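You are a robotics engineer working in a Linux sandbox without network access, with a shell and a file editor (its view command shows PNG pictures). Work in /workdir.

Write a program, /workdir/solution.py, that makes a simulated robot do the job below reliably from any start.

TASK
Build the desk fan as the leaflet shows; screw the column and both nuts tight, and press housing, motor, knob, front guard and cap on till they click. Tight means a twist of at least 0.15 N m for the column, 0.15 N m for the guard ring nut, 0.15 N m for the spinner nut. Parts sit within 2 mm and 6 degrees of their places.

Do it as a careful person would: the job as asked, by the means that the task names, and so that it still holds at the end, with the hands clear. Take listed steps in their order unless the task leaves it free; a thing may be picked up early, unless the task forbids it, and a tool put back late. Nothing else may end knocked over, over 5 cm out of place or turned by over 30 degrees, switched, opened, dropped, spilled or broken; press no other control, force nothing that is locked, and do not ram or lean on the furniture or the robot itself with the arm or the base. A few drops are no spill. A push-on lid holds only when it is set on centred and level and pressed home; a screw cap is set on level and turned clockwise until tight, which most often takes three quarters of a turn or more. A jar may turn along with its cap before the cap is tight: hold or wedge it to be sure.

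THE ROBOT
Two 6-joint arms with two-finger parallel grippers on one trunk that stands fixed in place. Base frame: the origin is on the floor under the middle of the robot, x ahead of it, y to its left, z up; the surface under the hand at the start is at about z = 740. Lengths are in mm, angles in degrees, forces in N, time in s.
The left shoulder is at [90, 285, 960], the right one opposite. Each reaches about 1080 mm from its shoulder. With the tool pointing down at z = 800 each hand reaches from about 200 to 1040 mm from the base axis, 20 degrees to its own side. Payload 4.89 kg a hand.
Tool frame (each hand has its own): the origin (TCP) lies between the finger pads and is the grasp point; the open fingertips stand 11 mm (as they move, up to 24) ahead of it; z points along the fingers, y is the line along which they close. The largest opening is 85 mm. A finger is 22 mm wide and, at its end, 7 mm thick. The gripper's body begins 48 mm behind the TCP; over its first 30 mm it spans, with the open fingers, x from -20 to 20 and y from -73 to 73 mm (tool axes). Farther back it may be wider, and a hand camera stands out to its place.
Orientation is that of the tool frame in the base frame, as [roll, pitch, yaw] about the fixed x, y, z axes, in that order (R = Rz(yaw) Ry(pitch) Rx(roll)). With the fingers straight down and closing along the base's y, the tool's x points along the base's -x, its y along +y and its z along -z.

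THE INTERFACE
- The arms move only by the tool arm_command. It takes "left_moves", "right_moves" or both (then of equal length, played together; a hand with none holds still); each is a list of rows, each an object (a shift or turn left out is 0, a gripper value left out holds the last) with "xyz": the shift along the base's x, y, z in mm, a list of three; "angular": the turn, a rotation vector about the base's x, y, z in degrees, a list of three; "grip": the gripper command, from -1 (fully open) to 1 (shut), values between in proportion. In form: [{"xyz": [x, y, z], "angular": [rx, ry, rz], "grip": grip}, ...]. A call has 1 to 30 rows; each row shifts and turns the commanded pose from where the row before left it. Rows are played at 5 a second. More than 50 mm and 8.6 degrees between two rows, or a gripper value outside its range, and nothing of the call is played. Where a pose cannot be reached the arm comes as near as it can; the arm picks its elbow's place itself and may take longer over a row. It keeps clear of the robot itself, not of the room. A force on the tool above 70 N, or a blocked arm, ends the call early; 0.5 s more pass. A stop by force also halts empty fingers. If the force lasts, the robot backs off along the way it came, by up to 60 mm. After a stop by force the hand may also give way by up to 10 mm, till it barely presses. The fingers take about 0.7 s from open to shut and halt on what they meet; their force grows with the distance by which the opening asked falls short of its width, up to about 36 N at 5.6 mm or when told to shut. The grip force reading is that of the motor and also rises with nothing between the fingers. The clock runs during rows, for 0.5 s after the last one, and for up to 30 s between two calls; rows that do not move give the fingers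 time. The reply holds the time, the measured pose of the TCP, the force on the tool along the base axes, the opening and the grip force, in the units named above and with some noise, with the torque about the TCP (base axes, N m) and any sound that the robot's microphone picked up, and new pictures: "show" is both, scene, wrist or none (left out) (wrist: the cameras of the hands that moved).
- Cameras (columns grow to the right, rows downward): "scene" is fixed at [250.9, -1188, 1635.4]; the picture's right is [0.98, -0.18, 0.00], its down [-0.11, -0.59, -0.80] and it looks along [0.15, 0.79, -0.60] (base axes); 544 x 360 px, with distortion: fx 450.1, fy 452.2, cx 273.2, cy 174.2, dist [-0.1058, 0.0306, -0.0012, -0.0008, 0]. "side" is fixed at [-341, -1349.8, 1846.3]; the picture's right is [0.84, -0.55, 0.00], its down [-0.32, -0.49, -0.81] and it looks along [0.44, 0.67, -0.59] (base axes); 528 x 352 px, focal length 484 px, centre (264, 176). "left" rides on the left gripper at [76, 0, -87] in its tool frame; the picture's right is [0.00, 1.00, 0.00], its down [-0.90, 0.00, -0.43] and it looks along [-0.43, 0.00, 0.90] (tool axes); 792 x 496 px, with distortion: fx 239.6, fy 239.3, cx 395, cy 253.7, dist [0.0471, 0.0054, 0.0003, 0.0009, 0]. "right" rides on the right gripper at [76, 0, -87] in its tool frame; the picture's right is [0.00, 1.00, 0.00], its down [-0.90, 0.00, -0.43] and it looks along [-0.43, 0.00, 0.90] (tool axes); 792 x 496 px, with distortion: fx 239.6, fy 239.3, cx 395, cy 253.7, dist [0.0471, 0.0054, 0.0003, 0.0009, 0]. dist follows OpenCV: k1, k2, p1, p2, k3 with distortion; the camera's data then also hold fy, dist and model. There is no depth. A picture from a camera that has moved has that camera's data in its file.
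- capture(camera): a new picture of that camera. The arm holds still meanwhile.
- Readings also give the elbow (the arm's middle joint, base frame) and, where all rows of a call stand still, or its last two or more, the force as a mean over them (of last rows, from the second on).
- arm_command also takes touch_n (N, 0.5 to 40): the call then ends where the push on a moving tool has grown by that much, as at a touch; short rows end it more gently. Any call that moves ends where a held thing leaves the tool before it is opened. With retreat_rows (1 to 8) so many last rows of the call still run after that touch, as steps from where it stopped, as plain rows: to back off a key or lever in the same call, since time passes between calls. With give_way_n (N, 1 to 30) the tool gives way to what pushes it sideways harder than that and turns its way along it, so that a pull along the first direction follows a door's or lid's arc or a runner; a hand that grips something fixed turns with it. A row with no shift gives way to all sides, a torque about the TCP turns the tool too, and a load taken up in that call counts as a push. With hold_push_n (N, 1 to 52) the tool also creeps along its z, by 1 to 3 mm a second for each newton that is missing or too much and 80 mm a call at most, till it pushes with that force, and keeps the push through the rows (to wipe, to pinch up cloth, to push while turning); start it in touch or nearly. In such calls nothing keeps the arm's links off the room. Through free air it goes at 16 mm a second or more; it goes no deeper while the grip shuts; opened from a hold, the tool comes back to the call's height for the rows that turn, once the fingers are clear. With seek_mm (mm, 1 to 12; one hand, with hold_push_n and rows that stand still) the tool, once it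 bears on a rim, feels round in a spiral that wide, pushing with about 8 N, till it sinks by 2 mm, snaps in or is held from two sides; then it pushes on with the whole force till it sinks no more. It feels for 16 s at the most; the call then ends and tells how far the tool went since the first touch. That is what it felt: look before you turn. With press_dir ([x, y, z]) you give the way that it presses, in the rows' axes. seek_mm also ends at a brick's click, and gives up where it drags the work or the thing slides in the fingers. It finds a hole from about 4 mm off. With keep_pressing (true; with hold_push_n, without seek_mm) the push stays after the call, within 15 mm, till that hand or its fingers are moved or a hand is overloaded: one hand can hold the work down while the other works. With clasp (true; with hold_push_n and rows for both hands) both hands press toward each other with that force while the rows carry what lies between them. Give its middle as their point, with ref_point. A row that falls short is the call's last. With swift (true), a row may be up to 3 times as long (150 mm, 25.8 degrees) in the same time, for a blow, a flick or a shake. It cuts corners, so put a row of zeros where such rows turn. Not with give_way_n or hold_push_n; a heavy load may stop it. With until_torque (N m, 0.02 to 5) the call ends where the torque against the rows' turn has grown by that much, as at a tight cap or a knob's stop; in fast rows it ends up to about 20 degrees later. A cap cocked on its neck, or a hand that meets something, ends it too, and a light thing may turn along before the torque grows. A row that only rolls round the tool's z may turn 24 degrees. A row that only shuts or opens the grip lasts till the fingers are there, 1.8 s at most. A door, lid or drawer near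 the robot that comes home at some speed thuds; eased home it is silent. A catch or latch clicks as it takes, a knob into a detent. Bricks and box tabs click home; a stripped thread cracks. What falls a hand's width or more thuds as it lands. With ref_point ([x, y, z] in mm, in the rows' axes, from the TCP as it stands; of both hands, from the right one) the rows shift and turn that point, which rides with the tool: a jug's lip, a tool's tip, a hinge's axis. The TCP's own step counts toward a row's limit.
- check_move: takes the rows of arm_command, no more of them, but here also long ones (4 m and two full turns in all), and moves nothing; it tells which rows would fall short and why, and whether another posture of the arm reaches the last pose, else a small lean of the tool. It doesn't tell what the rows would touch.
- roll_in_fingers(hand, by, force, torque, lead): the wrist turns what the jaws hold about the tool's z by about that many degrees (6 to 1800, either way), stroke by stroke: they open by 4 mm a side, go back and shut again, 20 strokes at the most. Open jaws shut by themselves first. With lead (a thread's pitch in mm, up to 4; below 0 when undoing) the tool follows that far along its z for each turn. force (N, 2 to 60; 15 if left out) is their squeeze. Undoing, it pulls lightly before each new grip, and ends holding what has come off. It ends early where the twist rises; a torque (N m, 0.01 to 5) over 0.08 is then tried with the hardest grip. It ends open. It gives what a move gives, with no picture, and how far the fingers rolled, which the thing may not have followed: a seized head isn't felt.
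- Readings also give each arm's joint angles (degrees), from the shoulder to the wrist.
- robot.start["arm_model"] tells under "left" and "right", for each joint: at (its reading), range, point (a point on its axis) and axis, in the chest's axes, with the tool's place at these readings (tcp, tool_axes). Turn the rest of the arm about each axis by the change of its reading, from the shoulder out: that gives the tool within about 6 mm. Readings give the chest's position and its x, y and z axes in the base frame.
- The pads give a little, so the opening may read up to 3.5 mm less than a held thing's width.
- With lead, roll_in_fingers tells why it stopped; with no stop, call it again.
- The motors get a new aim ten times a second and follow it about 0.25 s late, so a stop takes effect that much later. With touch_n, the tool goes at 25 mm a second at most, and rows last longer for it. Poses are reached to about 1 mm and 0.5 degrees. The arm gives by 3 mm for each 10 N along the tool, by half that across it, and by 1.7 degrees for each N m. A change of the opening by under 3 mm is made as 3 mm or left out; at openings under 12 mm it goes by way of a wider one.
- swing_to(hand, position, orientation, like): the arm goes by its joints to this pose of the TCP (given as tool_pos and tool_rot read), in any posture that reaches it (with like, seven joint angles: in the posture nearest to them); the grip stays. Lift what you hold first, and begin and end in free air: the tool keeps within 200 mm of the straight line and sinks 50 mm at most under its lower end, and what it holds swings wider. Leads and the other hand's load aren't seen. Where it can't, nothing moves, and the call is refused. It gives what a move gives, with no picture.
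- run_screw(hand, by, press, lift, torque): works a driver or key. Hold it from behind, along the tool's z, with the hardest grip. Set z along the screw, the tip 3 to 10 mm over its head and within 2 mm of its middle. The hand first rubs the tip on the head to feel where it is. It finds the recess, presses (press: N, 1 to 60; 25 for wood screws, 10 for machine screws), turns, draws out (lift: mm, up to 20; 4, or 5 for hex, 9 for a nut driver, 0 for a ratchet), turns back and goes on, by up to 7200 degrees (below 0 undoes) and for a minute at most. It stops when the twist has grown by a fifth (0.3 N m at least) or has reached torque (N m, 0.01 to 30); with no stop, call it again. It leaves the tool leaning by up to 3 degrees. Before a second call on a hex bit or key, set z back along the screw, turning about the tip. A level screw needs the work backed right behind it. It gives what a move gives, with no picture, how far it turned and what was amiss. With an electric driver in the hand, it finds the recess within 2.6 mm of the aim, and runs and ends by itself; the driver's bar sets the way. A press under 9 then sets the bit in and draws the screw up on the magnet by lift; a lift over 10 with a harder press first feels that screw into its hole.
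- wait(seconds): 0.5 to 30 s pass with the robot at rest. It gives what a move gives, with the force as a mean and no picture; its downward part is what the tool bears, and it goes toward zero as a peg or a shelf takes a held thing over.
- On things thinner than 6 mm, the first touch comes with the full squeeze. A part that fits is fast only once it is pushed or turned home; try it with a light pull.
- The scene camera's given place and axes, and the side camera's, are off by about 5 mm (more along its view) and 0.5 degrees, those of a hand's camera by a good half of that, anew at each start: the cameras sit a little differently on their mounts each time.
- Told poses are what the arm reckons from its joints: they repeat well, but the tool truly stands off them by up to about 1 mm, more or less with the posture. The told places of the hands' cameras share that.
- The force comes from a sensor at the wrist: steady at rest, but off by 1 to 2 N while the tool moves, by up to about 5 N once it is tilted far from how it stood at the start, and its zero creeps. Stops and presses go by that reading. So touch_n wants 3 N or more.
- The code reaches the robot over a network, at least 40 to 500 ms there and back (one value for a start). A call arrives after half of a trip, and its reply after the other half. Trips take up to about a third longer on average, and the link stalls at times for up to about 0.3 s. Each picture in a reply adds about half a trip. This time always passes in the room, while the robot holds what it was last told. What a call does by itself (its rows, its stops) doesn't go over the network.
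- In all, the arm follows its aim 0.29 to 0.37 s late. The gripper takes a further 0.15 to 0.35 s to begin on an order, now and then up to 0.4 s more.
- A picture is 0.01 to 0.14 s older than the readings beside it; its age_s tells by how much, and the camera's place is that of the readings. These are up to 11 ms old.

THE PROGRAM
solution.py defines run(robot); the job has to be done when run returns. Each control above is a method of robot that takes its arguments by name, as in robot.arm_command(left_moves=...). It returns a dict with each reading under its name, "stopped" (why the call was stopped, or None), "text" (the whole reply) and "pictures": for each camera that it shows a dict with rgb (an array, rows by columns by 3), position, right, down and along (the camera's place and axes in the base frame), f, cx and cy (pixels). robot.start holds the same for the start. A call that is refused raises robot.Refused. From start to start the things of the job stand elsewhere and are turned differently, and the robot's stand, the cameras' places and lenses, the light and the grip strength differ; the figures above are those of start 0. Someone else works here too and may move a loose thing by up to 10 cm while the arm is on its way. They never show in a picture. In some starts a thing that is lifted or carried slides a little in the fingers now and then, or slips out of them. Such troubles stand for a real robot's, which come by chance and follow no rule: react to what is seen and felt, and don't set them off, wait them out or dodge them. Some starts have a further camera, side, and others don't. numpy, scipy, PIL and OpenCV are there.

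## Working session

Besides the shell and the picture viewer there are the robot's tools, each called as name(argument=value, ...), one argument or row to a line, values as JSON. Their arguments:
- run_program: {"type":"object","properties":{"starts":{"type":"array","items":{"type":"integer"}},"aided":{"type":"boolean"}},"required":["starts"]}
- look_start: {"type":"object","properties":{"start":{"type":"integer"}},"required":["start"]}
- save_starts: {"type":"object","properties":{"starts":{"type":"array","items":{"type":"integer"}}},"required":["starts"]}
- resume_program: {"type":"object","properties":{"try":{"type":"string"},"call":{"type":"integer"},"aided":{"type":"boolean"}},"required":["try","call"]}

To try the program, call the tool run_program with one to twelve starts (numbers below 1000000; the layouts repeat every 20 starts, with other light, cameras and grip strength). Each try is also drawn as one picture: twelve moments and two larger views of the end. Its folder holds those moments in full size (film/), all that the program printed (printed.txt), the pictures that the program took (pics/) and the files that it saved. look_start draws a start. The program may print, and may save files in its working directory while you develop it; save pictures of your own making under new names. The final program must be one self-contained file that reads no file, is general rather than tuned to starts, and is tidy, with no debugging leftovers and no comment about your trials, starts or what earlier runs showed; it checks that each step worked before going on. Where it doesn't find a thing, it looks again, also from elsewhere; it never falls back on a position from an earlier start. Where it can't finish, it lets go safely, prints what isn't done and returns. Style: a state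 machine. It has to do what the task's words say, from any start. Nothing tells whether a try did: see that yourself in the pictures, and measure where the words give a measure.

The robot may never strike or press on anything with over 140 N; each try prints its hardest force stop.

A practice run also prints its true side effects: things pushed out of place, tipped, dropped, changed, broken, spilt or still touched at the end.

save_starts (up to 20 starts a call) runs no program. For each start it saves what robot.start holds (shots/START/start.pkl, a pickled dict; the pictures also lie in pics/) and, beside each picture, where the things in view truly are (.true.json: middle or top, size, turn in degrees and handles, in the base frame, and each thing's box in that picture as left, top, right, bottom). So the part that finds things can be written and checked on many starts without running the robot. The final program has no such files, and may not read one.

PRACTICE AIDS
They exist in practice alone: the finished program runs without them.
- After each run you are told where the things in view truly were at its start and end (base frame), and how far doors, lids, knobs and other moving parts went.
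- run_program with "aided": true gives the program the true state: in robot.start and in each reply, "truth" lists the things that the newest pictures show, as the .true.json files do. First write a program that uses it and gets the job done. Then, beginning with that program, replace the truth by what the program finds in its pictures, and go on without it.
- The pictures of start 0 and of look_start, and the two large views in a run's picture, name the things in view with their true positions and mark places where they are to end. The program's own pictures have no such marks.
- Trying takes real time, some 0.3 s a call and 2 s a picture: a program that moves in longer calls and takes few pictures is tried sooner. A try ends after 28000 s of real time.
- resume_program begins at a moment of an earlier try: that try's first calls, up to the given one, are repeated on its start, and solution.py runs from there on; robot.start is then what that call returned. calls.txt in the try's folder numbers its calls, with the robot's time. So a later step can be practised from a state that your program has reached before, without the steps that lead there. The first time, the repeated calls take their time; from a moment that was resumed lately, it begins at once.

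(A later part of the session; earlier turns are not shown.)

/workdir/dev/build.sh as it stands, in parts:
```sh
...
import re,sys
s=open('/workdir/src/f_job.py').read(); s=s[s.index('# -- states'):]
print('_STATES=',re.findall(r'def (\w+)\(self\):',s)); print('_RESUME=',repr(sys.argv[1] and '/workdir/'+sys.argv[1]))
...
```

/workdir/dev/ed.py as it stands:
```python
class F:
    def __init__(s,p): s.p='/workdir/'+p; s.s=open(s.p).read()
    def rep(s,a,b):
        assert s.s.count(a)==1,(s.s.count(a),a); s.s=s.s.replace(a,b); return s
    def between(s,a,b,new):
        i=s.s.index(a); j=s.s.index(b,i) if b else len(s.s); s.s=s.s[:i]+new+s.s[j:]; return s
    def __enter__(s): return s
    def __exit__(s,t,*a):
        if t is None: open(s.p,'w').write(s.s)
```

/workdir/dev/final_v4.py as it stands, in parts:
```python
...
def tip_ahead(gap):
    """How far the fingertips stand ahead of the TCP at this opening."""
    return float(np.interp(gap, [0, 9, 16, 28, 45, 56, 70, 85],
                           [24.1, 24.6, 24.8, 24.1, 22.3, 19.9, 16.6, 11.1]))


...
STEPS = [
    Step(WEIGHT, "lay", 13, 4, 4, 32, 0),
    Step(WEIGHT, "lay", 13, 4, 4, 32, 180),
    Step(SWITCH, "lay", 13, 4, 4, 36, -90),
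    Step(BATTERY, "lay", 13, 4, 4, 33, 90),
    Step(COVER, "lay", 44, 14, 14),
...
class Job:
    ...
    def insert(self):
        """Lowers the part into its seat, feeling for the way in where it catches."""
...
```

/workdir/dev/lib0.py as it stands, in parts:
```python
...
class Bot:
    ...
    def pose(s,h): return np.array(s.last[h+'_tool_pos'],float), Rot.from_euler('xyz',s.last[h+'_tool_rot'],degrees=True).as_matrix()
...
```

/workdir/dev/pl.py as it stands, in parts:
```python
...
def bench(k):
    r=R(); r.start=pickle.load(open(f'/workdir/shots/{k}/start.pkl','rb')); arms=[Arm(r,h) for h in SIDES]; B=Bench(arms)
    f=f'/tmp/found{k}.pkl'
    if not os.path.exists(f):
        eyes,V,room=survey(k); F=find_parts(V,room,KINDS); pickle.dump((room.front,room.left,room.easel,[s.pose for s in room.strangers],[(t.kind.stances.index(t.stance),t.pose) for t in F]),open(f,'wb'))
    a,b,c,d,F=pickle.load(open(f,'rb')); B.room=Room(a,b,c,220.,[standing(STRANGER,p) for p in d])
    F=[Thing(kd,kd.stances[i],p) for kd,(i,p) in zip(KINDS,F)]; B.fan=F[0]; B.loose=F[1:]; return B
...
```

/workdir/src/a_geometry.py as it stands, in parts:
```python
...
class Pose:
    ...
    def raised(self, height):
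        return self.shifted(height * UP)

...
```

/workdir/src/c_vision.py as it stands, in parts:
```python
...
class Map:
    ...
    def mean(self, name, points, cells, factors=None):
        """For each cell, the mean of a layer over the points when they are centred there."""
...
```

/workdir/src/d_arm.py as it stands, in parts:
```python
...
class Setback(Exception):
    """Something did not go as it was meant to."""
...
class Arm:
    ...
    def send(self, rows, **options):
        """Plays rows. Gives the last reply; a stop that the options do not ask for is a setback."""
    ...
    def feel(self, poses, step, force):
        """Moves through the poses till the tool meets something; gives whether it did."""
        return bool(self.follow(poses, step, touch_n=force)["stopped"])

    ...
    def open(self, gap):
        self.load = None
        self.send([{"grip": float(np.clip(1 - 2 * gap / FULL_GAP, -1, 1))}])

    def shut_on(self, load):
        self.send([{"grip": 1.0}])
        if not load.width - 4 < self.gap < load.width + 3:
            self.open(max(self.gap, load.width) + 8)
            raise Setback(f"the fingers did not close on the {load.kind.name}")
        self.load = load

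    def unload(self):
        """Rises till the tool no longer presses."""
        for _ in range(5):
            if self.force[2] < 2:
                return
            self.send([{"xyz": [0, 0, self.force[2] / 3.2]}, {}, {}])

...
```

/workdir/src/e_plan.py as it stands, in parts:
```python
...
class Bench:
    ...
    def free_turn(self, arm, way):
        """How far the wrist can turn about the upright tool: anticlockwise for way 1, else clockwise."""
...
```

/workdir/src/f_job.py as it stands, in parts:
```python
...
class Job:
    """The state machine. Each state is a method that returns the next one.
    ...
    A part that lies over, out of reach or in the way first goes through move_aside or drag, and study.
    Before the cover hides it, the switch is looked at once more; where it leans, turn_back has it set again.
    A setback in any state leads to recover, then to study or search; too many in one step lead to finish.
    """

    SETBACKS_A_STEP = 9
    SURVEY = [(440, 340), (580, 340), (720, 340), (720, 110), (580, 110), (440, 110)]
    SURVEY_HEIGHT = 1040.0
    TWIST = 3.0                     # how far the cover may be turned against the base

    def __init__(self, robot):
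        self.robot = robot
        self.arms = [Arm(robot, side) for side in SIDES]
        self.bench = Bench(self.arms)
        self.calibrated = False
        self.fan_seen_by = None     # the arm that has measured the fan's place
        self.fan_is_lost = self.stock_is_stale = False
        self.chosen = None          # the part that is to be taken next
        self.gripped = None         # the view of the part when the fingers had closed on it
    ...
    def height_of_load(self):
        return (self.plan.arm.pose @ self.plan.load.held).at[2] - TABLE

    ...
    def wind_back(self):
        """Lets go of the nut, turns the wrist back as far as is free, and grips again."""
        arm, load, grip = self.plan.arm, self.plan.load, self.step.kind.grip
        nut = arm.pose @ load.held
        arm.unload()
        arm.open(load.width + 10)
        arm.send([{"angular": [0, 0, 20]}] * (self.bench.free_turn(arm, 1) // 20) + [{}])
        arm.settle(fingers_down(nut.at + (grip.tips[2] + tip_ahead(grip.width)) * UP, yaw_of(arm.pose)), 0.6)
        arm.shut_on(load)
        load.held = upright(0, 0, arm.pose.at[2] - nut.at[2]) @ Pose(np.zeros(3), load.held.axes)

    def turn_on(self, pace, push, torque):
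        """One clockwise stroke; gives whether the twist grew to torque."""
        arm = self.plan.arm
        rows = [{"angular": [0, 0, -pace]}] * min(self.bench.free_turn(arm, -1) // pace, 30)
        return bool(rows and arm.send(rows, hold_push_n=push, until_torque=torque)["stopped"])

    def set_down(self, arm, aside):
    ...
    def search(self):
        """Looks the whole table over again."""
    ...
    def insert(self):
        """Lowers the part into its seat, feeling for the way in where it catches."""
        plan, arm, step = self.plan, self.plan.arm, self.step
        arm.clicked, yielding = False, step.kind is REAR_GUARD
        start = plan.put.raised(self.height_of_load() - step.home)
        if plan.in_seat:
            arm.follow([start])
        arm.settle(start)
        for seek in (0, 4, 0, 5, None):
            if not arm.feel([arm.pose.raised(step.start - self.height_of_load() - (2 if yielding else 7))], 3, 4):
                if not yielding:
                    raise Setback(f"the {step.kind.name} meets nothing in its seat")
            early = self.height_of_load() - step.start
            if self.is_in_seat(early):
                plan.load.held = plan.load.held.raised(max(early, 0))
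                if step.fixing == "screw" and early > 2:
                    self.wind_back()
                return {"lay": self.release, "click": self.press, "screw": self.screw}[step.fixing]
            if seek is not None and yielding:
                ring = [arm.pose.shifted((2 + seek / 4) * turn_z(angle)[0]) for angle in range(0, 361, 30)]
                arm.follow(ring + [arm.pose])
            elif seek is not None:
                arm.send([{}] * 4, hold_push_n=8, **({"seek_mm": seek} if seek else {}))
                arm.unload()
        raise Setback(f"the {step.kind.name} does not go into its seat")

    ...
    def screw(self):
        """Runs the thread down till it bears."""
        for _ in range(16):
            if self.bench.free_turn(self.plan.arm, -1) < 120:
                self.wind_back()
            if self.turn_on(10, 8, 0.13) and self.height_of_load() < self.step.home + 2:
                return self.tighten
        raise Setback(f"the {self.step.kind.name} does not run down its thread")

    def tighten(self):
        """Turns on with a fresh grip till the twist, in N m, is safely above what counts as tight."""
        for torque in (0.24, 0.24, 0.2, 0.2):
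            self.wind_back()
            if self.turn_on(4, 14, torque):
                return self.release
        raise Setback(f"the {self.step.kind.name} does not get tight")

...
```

resume_program(
  try="066_start4123",
  call=638,
  aided=true,
)

```text
start 4123: the program ran to its end; ended at 1485 s after 8 calls; force stops 0; side effects: df blade is still touched; df spinner is still touched; picture: runs/069_start4123/film.png
truly, at the start (base frame, mm): desk fan base middle [549.0, 34.0, 769.0], turned -14.0 degrees; ballast weight middle [491.0, 219.0, 751.0], turned -168.0 degrees; ballast weight middle [635.0, 438.0, 751.0], turned 157.0 degrees; battery pack middle [678.0, 324.0, 751.0], turned -150.0 degrees; speed switch middle [542.0, 235.0, 759.0], turned -21.0 degrees; base cover middle [724.0, 126.0, 755.0], turned 175.0 degrees; rear guard middle [795.0, 338.0, 760.0], turned -94.0 degrees; propeller middle [744.0, -171.0, 752.0], turned -31.0 degrees; column middle [495.0, 374.0, 754.0], turned 150.0 degrees; speed knob middle [768.0, -14.0, 747.0], turned -102.0 degrees; motor housing middle [566.0, -141.0, 770.0], turned -84.0 degrees; desk fan motor middle [482.0, -163.0, 778.0], turned -53.0 degrees; guard ring nut middle [489.0, -327.0, 746.0], turned -151.0 degrees; spinner nut middle [518.0, -421.0, 749.0], turned -117.0 degrees; front guard middle [718.0, -402.0, 767.0], turned -117.0 degrees; hub cap middle [699.0, 18.0, 747.0], turned -94.0 degrees
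truly, at the end (base frame, mm): desk fan base middle [551.0, 36.0, 769.0], turned -16.0 degrees; base cover middle [551.0, 36.0, 769.0], turned -14.0 degrees; rear guard middle [552.0, 37.0, 904.0], turned -132.0 degrees; propeller middle [553.0, 37.0, 924.0], turned -55.0 degrees; column middle [551.0, 36.0, 817.0], turned -130.0 degrees; speed knob middle [542.0, 2.0, 782.0], turned -42.0 degrees; motor housing middle [551.0, 36.0, 869.0], turned -75.0 degrees; desk fan motor middle [551.0, 36.0, 910.0], turned -48.0 degrees; guard ring nut middle [551.0, 36.0, 893.0], turned -132.0 degrees; spinner nut middle [551.0, 36.0, 945.0], turned -124.0 degrees; front guard middle [718.0, -402.0, 767.0], turned -117.0 degrees; hub cap middle [642.0, 240.0, 747.0], turned -54.0 degrees; desk fan leaflet middle [954.0, -54.0, 873.0], turned -94.0 degrees
stopped in row 10 (left hand): the torque grew by the amount asked; the commanded pose is now the measured one
{'left_tool_pos': [550.5, 36.5, 960.6], 'left_tool_rot': [-179.6, -0.2, -76.9], 'left_force': [-1.1, 0.5, 1.4], 'left_wrist_torque': [0.07, -0.24, -0.18], 'left_finger_gap': 25.6, 'left_grasp_force': 27.5, 'right_tool_pos': [429.5, -370.9, 1200.7], 'right_tool_rot': [-180.0, 0.1, 179.9], 'right_force': [-0.7, -0.5, 0.2], 'right_wrist_torque': [0.05, -0.08, -0.01], 'right_finger_gap': 85.2, 'right_grasp_force': 0.0, "left joints allow a turn about the tool's z of": [300.0, -40.0]}
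0 [550.5, 36.4, 960.6] -80.0 0.14 None
1 [550.6, 36.3, 960.6] -84.2 0.14 None
2 [550.6, 36.3, 960.6] -87.9 0.14 None
3 [550.6, 36.2, 960.5] -91.9 0.17 None
4 [550.7, 36.1, 960.4] -96.2 0.14 None
5 [550.7, 36.0, 960.2] -100.0 0.11 None
6 [550.9, 35.8, 960.1] -103.8 0.14 None
7 [551.0, 35.8, 960.0] -108.1 0.09 None
```

```bash
cd /workdir && f=$(ls shots/*/pics/*.true.json | head -1); head -c 500 $f; echo; cat > solution.py <<'P'
import numpy as np
def run(robot):
    side = 'left'
    def go(rows, **kw):
        return robot.arm_command(**{side + '_moves': rows}, **kw)
    def turns(r):
        t = r['truth']
        t = t if isinstance(t, list) else t.get('things', t)
        out = {}
        for x in t:
            for n in ('spinner', 'fan motor', 'propeller', 'column', 'fan base'):
                if n in x['name']:
                    out[n] = [v for k, v in x.items() if 'turn' in k][0]
        return out
    def torque(n=4):
        return round(float(np.mean([go([{}])[side + '_wrist_torque'][2] for _ in range(n)])), 3)
    print('held', torque(), turns(go([{}], show='both')))
    go([{'grip': 0.1}]); go([{'xyz': [0, 0, 2.0]}, {}])
    print('open', torque(8), turns(go([{}], show='both')))
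    go([{'angular': [0, 0, 20]}] * 5 + [{}])
    go([{'grip': 1}])
    print('shut', torque())
    for k in range(22):
        r = go([{'angular': [0, 0, -3]}])
        t0 = r[side + '_wrist_torque'][2]
        t = torque(3)
        print(k, r[side + '_tool_rot'][2], t0, t, r['stopped'], turns(go([{}], show='both')) if k % 3 == 2 else '', 'CRACK' if 'crack' in r['text'] else '')
P
```

```text
{"time_s": 0.0, "things": [{"name": "desk fan base", "centre": [450.0, -33.0, 769.0], "size": [124.0, 124.0, 58.0], "yaw": -89.0, "tilt": 0, "foot_top_z": [740.0, 798.0], "box": [-80, -45, 58, 59]}, {"name": "ballast weight", "centre": [339.0, -62.0, 751.0], "size": [16.0, 56.0, 22.0], "yaw": 157.0, "tilt": 0, "foot_top_z": [740.0, 762.0]}, {"name": "ballast weight", "centre": [302.0, 280.0, 751.0], "size": [16.0, 56.0, 22.0], "yaw": 162.0, "tilt": 0, "foot_top_z": [740.0, 762.0]}, {"name": "bat
```

resume_program(
  try="066_start4123",
  call=638,
  aided=true,
)

```text
start 4123: the program crashed; ended at 1480 s after 5 calls; force stops 0; side effects: df spinner is still touched; picture: runs/070_start4123/film.png
truly, at the start (base frame, mm): desk fan base middle [549.0, 34.0, 769.0], turned -14.0 degrees; ballast weight middle [491.0, 219.0, 751.0], turned -168.0 degrees; ballast weight middle [635.0, 438.0, 751.0], turned 157.0 degrees; battery pack middle [678.0, 324.0, 751.0], turned -150.0 degrees; speed switch middle [542.0, 235.0, 759.0], turned -21.0 degrees; base cover middle [724.0, 126.0, 755.0], turned 175.0 degrees; rear guard middle [795.0, 338.0, 760.0], turned -94.0 degrees; propeller middle [744.0, -171.0, 752.0], turned -31.0 degrees; column middle [495.0, 374.0, 754.0], turned 150.0 degrees; speed knob middle [768.0, -14.0, 747.0], turned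 -102.0 degrees; motor housing middle [566.0, -141.0, 770.0], turned -84.0 degrees; desk fan motor middle [482.0, -163.0, 778.0], turned -53.0 degrees; guard ring nut middle [489.0, -327.0, 746.0], turned -151.0 degrees; spinner nut middle [518.0, -421.0, 749.0], turned -117.0 degrees; front guard middle [718.0, -402.0, 767.0], turned -117.0 degrees; hub cap middle [699.0, 18.0, 747.0], turned -94.0 degrees
truly, at the end (base frame, mm): desk fan base middle [551.0, 36.0, 769.0], turned -15.0 degrees; base cover middle [550.0, 36.0, 769.0], turned -13.0 degrees; rear guard middle [551.0, 37.0, 904.0], turned -126.0 degrees; propeller middle [552.0, 37.0, 924.0], turned -35.0 degrees; column middle [551.0, 36.0, 817.0], turned -125.0 degrees; speed knob middle [542.0, 2.0, 782.0], turned -42.0 degrees; motor housing middle [551.0, 36.0, 869.0], turned -70.0 degrees; desk fan motor middle [551.0, 36.0, 910.0], turned -42.0 degrees; guard ring nut middle [551.0, 36.0, 893.0], turned -127.0 degrees; spinner nut middle [551.0, 36.0, 945.0], turned -99.0 degrees; front guard middle [718.0, -402.0, 767.0], turned -117.0 degrees; hub cap middle [642.0, 240.0, 747.0], turned -54.0 degrees; desk fan leaflet middle [954.0, -54.0, 873.0], turned -94.0 degrees
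Traceback (most recent call last):
  File "solution.py", line 17, in run
    print('held', torque(), turns(go([{}], show='both')))
                            ~~~~~^^^^^^^^^^^^^^^^^^^^^^^
  File "solution.py", line 13, in turns
    out[n] = [v for k, v in x.items() if 'turn' in k][0]
             ~~~~~~~~~~~~~~~~~~~~~~~~~~~~~~~~~~~~~~~~^^^
IndexError: list index out of range
```

```bash
cd /workdir && sed -i "s/out\[n\] = .*/out[n[-5:]] = int(x['yaw'])/" solution.py && cp solution.py dev/p_tq.py
```

```text
(no output)
```

resume_program(
  try="066_start4123",
  call=638,
  aided=true,
)

```text
start 4123: the program ran to its end; ended at 1611 s after 117 calls; force stops 0; side effects: df spinner is still touched; picture: runs/071_start4123/film.png
truly, at the start (base frame, mm): desk fan base middle [549.0, 34.0, 769.0], turned -14.0 degrees; ballast weight middle [491.0, 219.0, 751.0], turned -168.0 degrees; ballast weight middle [635.0, 438.0, 751.0], turned 157.0 degrees; battery pack middle [678.0, 324.0, 751.0], turned -150.0 degrees; speed switch middle [542.0, 235.0, 759.0], turned -21.0 degrees; base cover middle [724.0, 126.0, 755.0], turned 175.0 degrees; rear guard middle [795.0, 338.0, 760.0], turned -94.0 degrees; propeller middle [744.0, -171.0, 752.0], turned -31.0 degrees; column middle [495.0, 374.0, 754.0], turned 150.0 degrees; speed knob middle [768.0, -14.0, 747.0], turned -102.0 degrees; motor housing middle [566.0, -141.0, 770.0], turned -84.0 degrees; desk fan motor middle [482.0, -163.0, 778.0], turned -53.0 degrees; guard ring nut middle [489.0, -327.0, 746.0], turned -151.0 degrees; spinner nut middle [518.0, -421.0, 749.0], turned -117.0 degrees; front guard middle [718.0, -402.0, 767.0], turned -117.0 degrees; hub cap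 middle [699.0, 18.0, 747.0], turned -94.0 degrees
truly, at the end (base frame, mm): desk fan base middle [551.0, 38.0, 769.0], turned -34.0 degrees; base cover middle [551.0, 38.0, 769.0], turned -32.0 degrees; rear guard middle [552.0, 39.0, 904.0], turned -151.0 degrees; propeller middle [553.0, 38.0, 924.0], turned -84.0 degrees; column middle [551.0, 38.0, 817.0], turned -150.0 degrees; speed knob middle [532.0, 9.0, 782.0], turned -61.0 degrees; motor housing middle [551.0, 38.0, 869.0], turned -95.0 degrees; desk fan motor middle [551.0, 38.0, 910.0], turned -67.0 degrees; guard ring nut middle [551.0, 38.0, 893.0], turned -152.0 degrees; spinner nut middle [551.0, 38.0, 945.0], turned -158.0 degrees; front guard middle [718.0, -402.0, 767.0], turned -117.0 degrees; hub cap middle [642.0, 240.0, 747.0], turned -54.0 degrees; desk fan leaflet middle [954.0, -54.0, 873.0], turned -94.0 degrees
held -0.007 {' base': -15, 'eller': -35, 'olumn': -125, 'motor': -42, 'inner': -99}
open -0.013 {' base': -15, 'eller': -35, 'olumn': -125, 'motor': -42, 'inner': -99}
shut -0.033
0 -33.0 0.1 0.027 None  
1 -36.0 0.13 0.033 None  
2 -39.1 0.13 0.04 None {' base': -17, 'eller': -41, 'olumn': -127, 'motor': -45, 'inner': -108} 
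3 -41.9 0.22 0.047 None  
4 -45.0 0.14 0.033 None  
5 -47.8 0.22 0.043 None {' base': -18, 'eller': -48, 'olumn': -131, 'motor': -49, 'inner': -116} 
6 -51.1 0.16 0.03 None  
7 -53.7 0.2 0.023 None  
8 -57.0 0.1 0.0 None {' base': -21, 'eller': -56, 'olumn': -134, 'motor': -52, 'inner': -124} 
9 -60.1 0.14 0.003 None  
10 -62.8 0.12 0.0 None  
11 -65.9 0.1 0.003 None {' base': -22, 'eller': -62, 'olumn': -135, 'motor': -53, 'inner': -131} 
12 -68.9 0.13 0.037 None  
13 -71.8 0.15 0.05 None  
14 -74.8 0.17 0.07 None {' base': -23, 'eller': -67, 'olumn': -137, 'motor': -54, 'inner': -139} 
15 -77.7 0.18 0.05 None  
16 -80.7 0.2 0.073 None  
17 -83.7 0.2 0.083 None {' base': -27, 'eller': -75, 'olumn': -142, 'motor': -60, 'inner': -147} 
18 -86.7 0.22 0.077 None  
19 -89.7 0.24 0.09 None  
20 -92.8 0.21 0.087 None {' base': -32, 'eller': -82, 'olumn': -148, 'motor': -65, 'inner': -156} 
21 -95.9 0.18 0.063 None
```

```bash
cd /workdir && cat > solution.py <<'P'
import numpy as np
def run(robot):
    side = 'right'
    def go(rows, **kw):
        return robot.arm_command(**{side + '_moves': rows}, **kw)
    def rel():
        t = go([{}], show='both')['truth']
        t = t if isinstance(t, list) else t['things']
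        y = {x['name']: x['yaw'] for x in t}
        z = {x['name']: x['centre'][2] for x in t}
        return dict(nut=(y['spinner nut'] - y['desk fan motor']) % 360, col=(y['column'] - y['desk fan base']) % 360, base=y['desk fan base'], z=z['spinner nut'])
    def regrip(yaw):
        r = go([{'grip': 0.1}])
        p, a = r[side + '_tool_pos'], r[side + '_tool_rot'][2]
        d = (yaw - a + 180) % 360 - 180
        n = max(int(abs(d) // 20) + 1, 2)
        go([{'angular': [0, 0, d / n], 'xyz': [0, 0, (963.0 - p[2]) / n]}] * n + [{}])
        go([{'grip': 1}])
    def stroke(way, tq, n=30, push=14):
        r = go([{'angular': [0, 0, 4 * way]}] * n, hold_push_n=push, until_torque=tq)
        if r[side + '_force'][2] > 2:
            go([{'xyz': [0, 0, r[side + '_force'][2] / 3.2]}, {}, {}])
        go([{'grip': 0.1}])
        print(way, tq, (r['stopped'] or 'no stop')[:18], 'T', r[side + '_wrist_torque'][2], 'z', r[side + '_tool_pos'][2], rel(), 'CRACK' if 'crack' in r['text'] else '')
        return r['stopped']
    print(rel())
    for tq in (0.1, 0.1, 0.15, 0.15, 0.2, 0.24, 0.24, 0.24):
        for _ in range(5):
            regrip(10)
            if stroke(-1, tq):
                break
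    for tq in (0.15, 0.15, 0.2, 0.2, 0.24, 0.15):
        regrip(-60)
        stroke(1, tq, 6)
P
cp solution.py dev/p_tq2.py; python3 - <<'P'
import re,glob,collections
out=collections.defaultdict(list)
for f in glob.glob('/workdir/runs/06[34]_*/log.txt'):
    step=None
    for l in open(f):
        m=re.match(r'\[(\d+)\] (\w+)',l)
        if m: step=int(m[1])
        if "'until_torque': 0.2" in l:
            t=re.search(r'T\[([^\]]*)\]',l)[1].split(',')[2]
            row=re.search(r'row (\d+)',l)
            out[step].append((float(t),int(row[1]) if row else None))
for k in sorted(out): print(k,out[k])
P
```

```text
6 [(-0.19, 4), (-0.27, 3), (-0.22, 3), (-0.27, 3), (-0.25, 3), (-0.23, 4), (-0.21, 3), (-0.25, 3), (-0.23, 3), (-0.21, 3), (-0.23, 3), (-0.22, 3), (-0.2, 3), (-0.26, 3), (-0.23, 3), (-0.26, 3), (-0.28, 3), (-0.19, 3), (-0.23, 3), (-0.19, 3)]
10 [(-0.19, 3), (-0.23, 3), (-0.25, 6), (-0.2, 3), (-0.21, 3), (-0.18, 3), (-0.19, 3), (-0.17, 3), (-0.19, 3), (-0.22, 3), (-0.21, 3), (-0.22, 3), (-0.19, 3), (-0.18, 2), (-0.18, 4), (-0.13, 3), (-0.22, 3), (-0.16, 3), (-0.2, 6), (-0.22, 3)]
12 [(-0.04, 5), (-0.13, 8), (-0.15, 11), (-0.08, 6), (-0.16, 5), (-0.11, 10), (-0.05, 5), (-0.07, 7), (-0.1, 14), (-0.06, 8), (-0.12, 10), (-0.09, 12), (-0.06, 7), (-0.01, 7), (-0.24, 13), (-0.13, 14), (0.06, None), (0.05, None), (0.05, None), (0.07, None), (-0.1, 8), (-0.07, 4), (-0.11, 14), (-0.12, 8)]
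```

resume_program(
  try="066_start4123",
  call=539,
  aided=true,
)

```text
start 4123: the program ran to its end; ended at 1436 s after 110 calls; force stops 0; side effects: none; picture: runs/072_start4123/film.png
truly, at the start (base frame, mm): desk fan base middle [549.0, 34.0, 769.0], turned -14.0 degrees; ballast weight middle [491.0, 219.0, 751.0], turned -168.0 degrees; ballast weight middle [635.0, 438.0, 751.0], turned 157.0 degrees; battery pack middle [678.0, 324.0, 751.0], turned -150.0 degrees; speed switch middle [542.0, 235.0, 759.0], turned -21.0 degrees; base cover middle [724.0, 126.0, 755.0], turned 175.0 degrees; rear guard middle [795.0, 338.0, 760.0], turned -94.0 degrees; propeller middle [744.0, -171.0, 752.0], turned -31.0 degrees; column middle [495.0, 374.0, 754.0], turned 150.0 degrees; speed knob middle [768.0, -14.0, 747.0], turned -102.0 degrees; motor housing middle [566.0, -141.0, 770.0], turned -84.0 degrees; desk fan motor middle [482.0, -163.0, 778.0], turned -53.0 degrees; guard ring nut middle [489.0, -327.0, 746.0], turned -151.0 degrees; spinner nut middle [518.0, -421.0, 749.0], turned -117.0 degrees; front guard middle [718.0, -402.0, 767.0], turned -117.0 degrees; hub cap middle [699.0, 18.0, 747.0], turned -94.0 degrees
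truly, at the end (base frame, mm): desk fan base middle [554.0, 38.0, 769.0], turned -13.0 degrees; base cover middle [554.0, 37.0, 769.0], turned -11.0 degrees; rear guard middle [555.0, 38.0, 904.0], turned -123.0 degrees; propeller middle [556.0, 38.0, 925.0], turned -58.0 degrees; column middle [554.0, 38.0, 817.0], turned -121.0 degrees; speed knob middle [546.0, 3.0, 782.0], turned -39.0 degrees; motor housing middle [554.0, 38.0, 869.0], turned -67.0 degrees; desk fan motor middle [554.0, 38.0, 910.0], turned -39.0 degrees; guard ring nut middle [554.0, 38.0, 893.0], turned -124.0 degrees; spinner nut middle [554.0, 38.0, 945.0], turned -29.0 degrees; front guard middle [718.0, -402.0, 767.0], turned -117.0 degrees; hub cap middle [642.0, 240.0, 747.0], turned -54.0 degrees; desk fan leaflet middle [954.0, -54.0, 873.0], turned -94.0 degrees
{'nut': 101.0, 'col': 251.0, 'base': -15.0, 'z': 947.0}
-1 0.1 no stop T 0.02 z 963.1 {'nut': 342.0, 'col': 251.0, 'base': -15.0, 'z': 946.0} 
-1 0.1 stopped in row 18  T -0.09 z 960.1 {'nut': 279.0, 'col': 251.0, 'base': -15.0, 'z': 946.0} 
-1 0.1 no stop T 0.02 z 962.1 {'nut': 159.0, 'col': 251.0, 'base': -15.0, 'z': 946.0} 
-1 0.1 stopped in row 26  T -0.09 z 960.4 {'nut': 63.0, 'col': 251.0, 'base': -15.0, 'z': 945.0} 
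-1 0.15 no stop T 0.05 z 961.1 {'nut': 309.0, 'col': 250.0, 'base': -15.0, 'z': 945.0} 
-1 0.15 stopped in row 3 ( T -0.13 z 960.5 {'nut': 306.0, 'col': 250.0, 'base': -15.0, 'z': 945.0} 
-1 0.15 stopped in row 3 ( T -0.13 z 962.6 {'nut': 304.0, 'col': 250.0, 'base': -15.0, 'z': 945.0} 
-1 0.2 stopped in row 3 ( T -0.11 z 962.7 {'nut': 297.0, 'col': 250.0, 'base': -15.0, 'z': 945.0} 
-1 0.24 stopped in row 3 ( T -0.09 z 962.6 {'nut': 292.0, 'col': 250.0, 'base': -15.0, 'z': 945.0} 
-1 0.24 stopped in row 3 ( T -0.16 z 961.9 {'nut': 291.0, 'col': 251.0, 'base': -16.0, 'z': 945.0} 
-1 0.24 stopped in row 3 ( T -0.09 z 961.8 {'nut': 291.0, 'col': 251.0, 'base': -16.0, 'z': 945.0} 
1 0.15 stopped in row 5 ( T 0.11 z 961.0 {'nut': 292.0, 'col': 251.0, 'base': -14.0, 'z': 945.0} 
1 0.15 stopped in row 3 ( T 0.13 z 962.6 {'nut': 294.0, 'col': 251.0, 'base': -14.0, 'z': 945.0} 
1 0.2 no stop T -0.14 z 960.3 {'nut': 300.0, 'col': 251.0, 'base': -14.0, 'z': 945.0} 
1 0.2 no stop T -0.08 z 960.3 {'nut': 324.0, 'col': 251.0, 'base': -13.0, 'z': 945.0} 
1 0.24 no stop T -0.07 z 960.3 {'nut': 346.0, 'col': 251.0, 'base': -13.0, 'z': 945.0} 
1 0.15 no stop T -0.04 z 960.4 {'nut': 10.0, 'col': 252.0, 'base': -13.0, 'z': 945.0}
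```

```bash
cd /workdir && cat > solution.py <<'P'
import numpy as np
def run(robot):
    side = 'right'
    def go(rows, **kw):
        return robot.arm_command(**{side + '_moves': rows}, **kw)
    def rel():
        t = go([{}], show='both')['truth']
        t = t if isinstance(t, list) else t['things']
        y = {x['name']: x['yaw'] for x in t}
        return 'nut %d prop %d col %d base %d' % ((y['spinner nut'] - y['desk fan motor']) % 360, (y['propeller'] - y['desk fan motor']) % 360, (y['column'] - y['desk fan base']) % 360, y['desk fan base'])
    def regrip(yaw):
        r = go([{'grip': 0.1}])
        p, a = r[side + '_tool_pos'], r[side + '_tool_rot'][2]
        d = (yaw - a + 180) % 360 - 180
        n = max(int(abs(d) // 20) + 1, 2)
        go([{'angular': [0, 0, d / n], 'xyz': [0, 0, (963.5 - p[2]) / n]}] * n + [{}])
        return go([{'grip': 1}])[side + '_wrist_torque'][2]
    def stroke(way, n, push=12):
        z = regrip(0)
        go([{}] * 2, hold_push_n=push)
        r = go([{'angular': [0, 0, 4 * way]}] * n, hold_push_n=push)
        go([{'grip': 0.1}])
        print(way * 4 * n, 'T', round(r[side + '_wrist_torque'][2] - z, 2), 'z', r[side + '_tool_pos'][2], rel(), 'CRACK' if 'crack' in r['text'] else '', r['stopped'] or '')
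    for n in (30, 30, 30, 15, 8, 6):
        stroke(-1, n)
    for _ in range(12):
        stroke(-1, 3)
    for _ in range(12):
        stroke(1, 3)
P
cp solution.py dev/p_tq3.py
```

```text
(no output)
```

resume_program(
  try="066_start4123",
  call=539,
  aided=true,
)

```text
start 4123: the program ran to its end; ended at 1572 s after 210 calls; force stops 0; side effects: none; picture: runs/073_start4123/film.png
truly, at the start (base frame, mm): desk fan base middle [549.0, 34.0, 769.0], turned -14.0 degrees; ballast weight middle [491.0, 219.0, 751.0], turned -168.0 degrees; ballast weight middle [635.0, 438.0, 751.0], turned 157.0 degrees; battery pack middle [678.0, 324.0, 751.0], turned -150.0 degrees; speed switch middle [542.0, 235.0, 759.0], turned -21.0 degrees; base cover middle [724.0, 126.0, 755.0], turned 175.0 degrees; rear guard middle [795.0, 338.0, 760.0], turned -94.0 degrees; propeller middle [744.0, -171.0, 752.0], turned -31.0 degrees; column middle [495.0, 374.0, 754.0], turned 150.0 degrees; speed knob middle [768.0, -14.0, 747.0], turned -102.0 degrees; motor housing middle [566.0, -141.0, 770.0], turned -84.0 degrees; desk fan motor middle [482.0, -163.0, 778.0], turned -53.0 degrees; guard ring nut middle [489.0, -327.0, 746.0], turned -151.0 degrees; spinner nut middle [518.0, -421.0, 749.0], turned -117.0 degrees; front guard middle [718.0, -402.0, 767.0], turned -117.0 degrees; hub cap middle [699.0, 18.0, 747.0], turned -94.0 degrees
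truly, at the end (base frame, mm): desk fan base middle [546.0, 37.0, 769.0], turned -16.0 degrees; base cover middle [545.0, 37.0, 769.0], turned -14.0 degrees; rear guard middle [546.0, 38.0, 904.0], turned -127.0 degrees; propeller middle [544.0, 37.0, 925.0], turned 122.0 degrees; column middle [546.0, 37.0, 817.0], turned -125.0 degrees; speed knob middle [536.0, 3.0, 782.0], turned -42.0 degrees; motor housing middle [546.0, 37.0, 869.0], turned -71.0 degrees; desk fan motor middle [546.0, 37.0, 910.0], turned -43.0 degrees; guard ring nut middle [546.0, 37.0, 893.0], turned -128.0 degrees; spinner nut middle [546.0, 37.0, 946.0], turned 41.0 degrees; front guard middle [718.0, -402.0, 767.0], turned -117.0 degrees; hub cap middle [642.0, 240.0, 747.0], turned -54.0 degrees; desk fan leaflet middle [954.0, -54.0, 873.0], turned -94.0 degrees
-120 T 0.03 z 963.9 nut 341 prop 114 col 251 base -15  
-120 T 0.1 z 959.8 nut 223 prop 350 col 251 base -15  
-120 T 0.04 z 956.6 nut 223 prop 229 col 250 base -15  
-60 T 0.06 z 960.3 nut 163 prop 175 col 250 base -15  
-32 T 0.01 z 960.2 nut 132 prop 172 col 250 base -15  
-24 T 0.04 z 960.2 nut 109 prop 170 col 251 base -16  
-12 T 0.02 z 960.1 nut 97 prop 159 col 251 base -16  
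-12 T 0.04 z 959.9 nut 85 prop 143 col 251 base -16  
-12 T 0.07 z 960.2 nut 73 prop 136 col 251 base -16  
-12 T 0.04 z 960.5 nut 61 prop 137 col 251 base -16  
-12 T 0.04 z 960.7 nut 50 prop 137 col 251 base -16  
-12 T 0.03 z 960.4 nut 38 prop 135 col 251 base -16  
-12 T 0.04 z 960.4 nut 26 prop 133 col 251 base -16  
-12 T 0.04 z 960.5 nut 14 prop 131 col 251 base -16  
-12 T 0.05 z 960.4 nut 3 prop 130 col 251 base -16  
-12 T 0.08 z 960.2 nut 351 prop 128 col 250 base -16  
-12 T 0.04 z 960.3 nut 339 prop 126 col 250 base -16  
-12 T 0.05 z 960.3 nut 327 prop 124 col 250 base -16  
12 T -0.05 z 960.4 nut 339 prop 126 col 250 base -16  
12 T -0.07 z 960.4 nut 351 prop 127 col 250 base -16  
12 T -0.06 z 960.5 nut 2 prop 128 col 250 base -16  
12 T -0.05 z 960.1 nut 14 prop 129 col 250 base -16  
12 T -0.06 z 960.5 nut 26 prop 130 col 250 base -16  
12 T -0.05 z 956.8 nut 26 prop 142 col 251 base -16  
12 T -0.03 z 960.5 nut 38 prop 144 col 251 base -16  
12 T -0.03 z 960.2 nut 49 prop 157 col 251 base -16  
12 T -0.06 z 957.4 nut 49 prop 168 col 251 base -16  
12 T -0.03 z 960.3 nut 61 prop 167 col 251 base -16  
12 T -0.04 z 960.4 nut 73 prop 167 col 251 base -16  
12 T -0.04 z 960.4 nut 84 prop 165 col 251 base -16
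```

```bash
cd /workdir && cp dev/final_v4.py solution.py && python3 - <<'P'
import re,glob,collections,sys
sys.path.insert(0,'dev')
import final_v4 as S
for k in (6,10,12):
    st=S.STEPS[k]; g=st.kind.grip
    nom=740+st.home+g.tips[2]+S.tip_ahead(g.width)
    print(k,st.kind.name,'nominal tcp z',round(nom,1))
    for f in sorted(glob.glob('/workdir/runs/063_*/log.txt')):
        step=None; row=[]
        for l in open(f):
            m=re.match(r'\[(\d+)\] (\w+)',l)
            if m: step=int(m[1])
            if step==k and "until_torque" in l:
                z=float(re.search(r'p\[([^\]]*)\]',l)[1].split(',')[2])
                t=re.search(r'T\[([^\]]*)\]',l)[1].split(',')[2].strip()
                r=re.search(r'row (\d+)',l)
                row.append(('*' if '0.13}' not in l else '')+'%.1f'%(z-nom)+(f'(r{r[1]} {t})' if r else ''))
        print('  ',f[-11:-8],' '.join(row))
P
grep -n -B1 -A4 "def tip_ahead" src/*.py; sed -n '/def free_turn/,/def outlooks/p' src/e_plan.py
```

```text
6 column nominal tcp z 844.1
   300 2.2 0.3 0.2 -0.5(r22 -0.14) *-0.5(r3 -0.23)
   301 3.0 1.9 0.8 -0.4 -0.3(r4 -0.11) *-0.6(r4 -0.23)
   302 2.8 2.2 1.6 1.3(r20 -0.16) *-0.8(r3 -0.26)
   304 2.3 1.1 -0.1 -0.5(r21 -0.13) *-0.7(r3 -0.23)
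   305 3.4 2.3 1.6 1.2(r22 -0.15) *1.3(r3 -0.27)
   306 3.1 1.9 0.8 0.1 0.4(r4 -0.11) *0.5(r3 -0.22)
   307 2.1 1.1 -0.2 -0.8(r21 -0.14) *-0.7(r3 -0.27)
   308 3.4 1.8 0.9 0.2 0.4(r4 -0.09) *0.4(r3 -0.19)
   312 2.6 1.9 1.1 0.5 0.7(r6 -0.14) *0.7(r3 -0.23)
   315 2.7 1.8 1.0 0.1(r20 -0.1) *0.1(r3 -0.21)
   318 3.2 2.2 1.1 0.4(r22 -0.16) *-0.7(r3 -0.28)
   319 2.9 1.5 -0.4 0.1(r20 -0.12) *0.1(r3 -0.21)
10 guard ring nut nominal tcp z 911.4
   300 5.0 2.6 1.4 -0.3 -0.5(r6 -0.09) *-1.7(r4 -0.18)
   301 5.0 4.1 2.3 1.8 1.7(r5 -0.17) *1.8(r3 -0.18)
   302 4.7 3.4 1.4 -0.1 0.3(r3 -0.19) *-0.3(r2 -0.18)
   304 4.2 3.7 2.4 1.0 1.2(r5 -0.18) *-1.3(r3 -0.21)
   305 4.9 3.8 2.5 1.1(r30 0.04) *1.1(r3 -0.23)
   306 5.4 3.7 2.7 1.0 1.0(r6 -0.16) *-1.2(r6 -0.25)
   307 4.9 4.4 2.3 0.7 -0.0(r5 -0.14) *0.2(r3 -0.2)
   308 5.3 3.7 2.6 0.7(r30 -0.17) *0.6(r3 -0.22)
   312 4.8 3.1 1.8 0.3 0.4(r5 -0.14) *-1.9(r6 -0.2)
   315 5.0 3.2 1.8 0.2 0.3(r5 -0.18) *0.1(r3 -0.19)
   318 4.9 3.5 1.5 -0.0 0.2(r6 -0.19) *0.5(r3 -0.22)
   319 4.9 3.4 0.5 -0.4 -0.0(r3 -0.17) *0.1(r3 -0.22)
12 spinner nut nominal tcp z 963.2
   300 5.5 3.6 2.8 2.2 1.3 0.5 -0.5 -1.1(r16 -0.15) *-3.3(r13 -0.24)
   301 5.5 3.6 3.1 1.9 1.3 0.3 -0.9 -1.7(r8 -0.05) *-3.0(r10 -0.11)
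   302 5.0 3.9 3.2 2.0 1.6 0.4 -0.0 -0.0(r8 -0.04) *-1.5(r7 -0.01)
   304 4.9 5.1 3.9 3.1 2.1 1.5 0.4 0.7(r8 -0.08) *0.8(r10 -0.12)
   305 5.3 4.1 3.0 2.3 1.5 0.6 -0.2 -0.2(r8 -0.05) *-0.3(r8 -0.13)
   306 5.2 4.2 3.1 2.4 1.7 1.0 -0.1 -0.2(r8 -0.09) *-2.7(r11 -0.15)
   307 5.1 4.7 4.0 3.7 3.4 0.7 0.1 0.1(r9 -0.1) *0.1(r6 -0.08)
   308 6.6 4.4 4.3 3.5 3.1 0.9 -0.0 -0.3(r8 -0.08) *-1.6(r8 -0.12)
   312 4.9 4.4 3.3 2.4 1.8 -0.1 -0.6 -1.0(r9 -0.09) *-1.1(r14 -0.11)
   315 5.5 4.9 2.2 0.7 1.8 0.9 0.6 0.1(r15 -0.03) *-0.2(r5 -0.05)
   318 -1.4 -2.5 -3.4 -3.3(r24 -0.08) *-3.5 *-3.8 *-3.7 *-3.8 1.3 1.1 0.8(r10 -0.1) *0.5(r8 -0.1)
   319 6.8 4.5 3.2 2.2 1.6 1.2 -0.4 -0.2(r10 -0.06) *-1.0(r8 -0.06)
src/a_geometry.py-56-
src/a_geometry.py:57:def tip_ahead(gap):
src/a_geometry.py-58-    """How far the fingertips stand ahead of the TCP at this opening."""
src/a_geometry.py-59-    return float(np.interp(gap, [0, 9, 16, 28, 45, 56, 70, 85],
src/a_geometry.py-60-                           [24.1, 24.6, 24.8, 24.1, 22.3, 19.9, 16.6, 11.1]))
src/a_geometry.py-61-
    def free_turn(self, arm, way):
        """How far the wrist can turn about the upright tool: anticlockwise for way 1, else clockwise."""
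        step = 10 * way * np.sign(arm.chain(arm.joints)[1][5] @ UP)
        for count in range(1, 36):
            if (abs(arm.joints[5] + count * step) > arm.range[5, 1] - 8
                    or self.hand_clearance([arm.pose.spun(10 * way * count)], arm.gap + 10, None, [self.fan]) < 5):
                break
        return 10 * (count - 1)

    def outlooks(self, arm, spot, yaw, distance, slant=0.0, spread=180):
```

```bash
cd /workdir/dev && cat > e26.py <<'P'
from ed import F
with F('src/f_job.py') as f:
    f.rep('''        """Lets go of the nut, turns the wrist back as far as is free, and grips again."""
        arm, load, grip = self.plan.arm, self.plan.load, self.step.kind.grip
        nut = arm.pose @ load.held
''','''        """Lets go of the nut, turns the wrist back as far as is free, and grips again, clear of what is under it."""
        arm, load, grip = self.plan.arm, self.plan.load, self.step.kind.grip
        nut = (arm.pose @ load.held).raised(max(self.step.home + 0.5 - self.height_of_load(), 0))
''')
    f.rep('''    def turn_on(self, pace, push, torque):
        """One clockwise stroke; gives whether the twist grew to torque."""
        arm = self.plan.arm
        rows = [{"angular": [0, 0, -pace]}] * min(self.bench.free_turn(arm, -1) // pace, 30)
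        return bool(rows and arm.send(rows, hold_push_n=push, until_torque=torque)["stopped"])
''','''    def turn_on(self, pace, torque):
        """One clockwise stroke; gives whether the twist grew to torque."""
        arm = self.plan.arm
        rows = [{"angular": [0, 0, -pace]}] * min(self.bench.free_turn(arm, -1) // pace, 30)
        return bool(rows and arm.send(rows, hold_push_n=self.PUSH, until_torque=torque)["stopped"])
''')
    f.rep('''    TWIST = 3.0                     # how far the cover may be turned against the base
''','''    TWIST = 3.0                     # how far the cover may be turned against the base
    PUSH = 8                        # on a nut: it holds the fan on the table, and the fingers do not slide
''')
    f.rep('self.turn_on(10, 8, 0.13)','self.turn_on(10, 0.13)')
    f.rep('''        """Turns on with a fresh grip till the twist, in N m, is safely above what counts as tight."""
        for torque in (0.24, 0.24, 0.2, 0.2):
            self.wind_back()
            if self.turn_on(4, 14, torque):
                return self.release
''','''        """Turns on with fresh grips till the twist, in N m, is twice running safely above what counts as tight.

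        A weak grip slips before the higher twist. The wrist springs back at a stop, so a short plain turn ends it.
        """
        stops = 0
        for torque in (0.24,) * 6 + (0.2,) * 4:
            self.wind_back()
            stops = stops + 1 if self.turn_on(4, torque) else 0
            if stops == 2:
                self.plan.arm.send([{"angular": [0, 0, -3.5]}] * 2, hold_push_n=self.PUSH)
                return self.release
''')
    f.rep('''            if not arm.feel([arm.pose.raised(step.start - self.height_of_load() - (2 if yielding else 7))], 3, 4):
                if not yielding:
                    raise Setback(f"the {step.kind.name} meets nothing in its seat")
''','''            depth = max(self.height_of_load() - step.start, 0) + (2 if yielding else 7)
            if not arm.feel([arm.pose.raised(-depth)], 3, 4) and not yielding:
                raise Setback(f"the {step.kind.name} meets nothing in its seat")
''')
P
python3 e26.py && cat > h_tight.py <<'P'

_rel0 = Job.release
def _release(self):
    if self.step.fixing == 'screw' and getattr(self, '_tested', None) is not self.step:
        self._tested = self.step
        arm, out = self.plan.arm, []
        last = arm.send([{}])[arm.side + '_wrist_torque'][2]
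        for tq in (0.15, 0.18, 0.21, 0.24):
            self.wind_back()
            arm.unload(); arm.open(arm.load.width + 10) if False else None
            load = self.plan.load
            arm.open(load.width + 10); arm.send([{"angular": [0, 0, -20]}, {}]); arm.shut_on(load)
            r = arm.send([{"angular": [0, 0, 3]}] * 5, hold_push_n=6, until_torque=tq)
            out.append('%.2f:%s' % (tq, r['stopped'][15:17].strip() if r['stopped'] else 'no(%.2f)' % r[arm.side + '_wrist_torque'][2]))
            if not r['stopped']:
                break
        print('UNDO', self.step.kind.name, 'grip', r[arm.side + '_grasp_force'], 'dz %.1f' % (self.height_of_load() - self.step.home), ' '.join(out))
        return self.tighten
    return _rel0(self)
_release.__name__ = 'release'
Job.release = _release
P
cd .. && dev/build.sh && cat dev/h_tight.py >> solution.py && python3 -m py_compile solution.py && sed -n '/def open/,/def shut_on/p' src/d_arm.py && grep -n "def raised" -A3 src/a_geometry.py
```

```text
    def open(self, gap):
        self.load = None
        self.send([{"grip": float(np.clip(1 - 2 * gap / FULL_GAP, -1, 1))}])

    def shut_on(self, load):
94:    def raised(self, height):
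95-        return self.shifted(height * UP)
96-
97-    def spun(self, angle):
```

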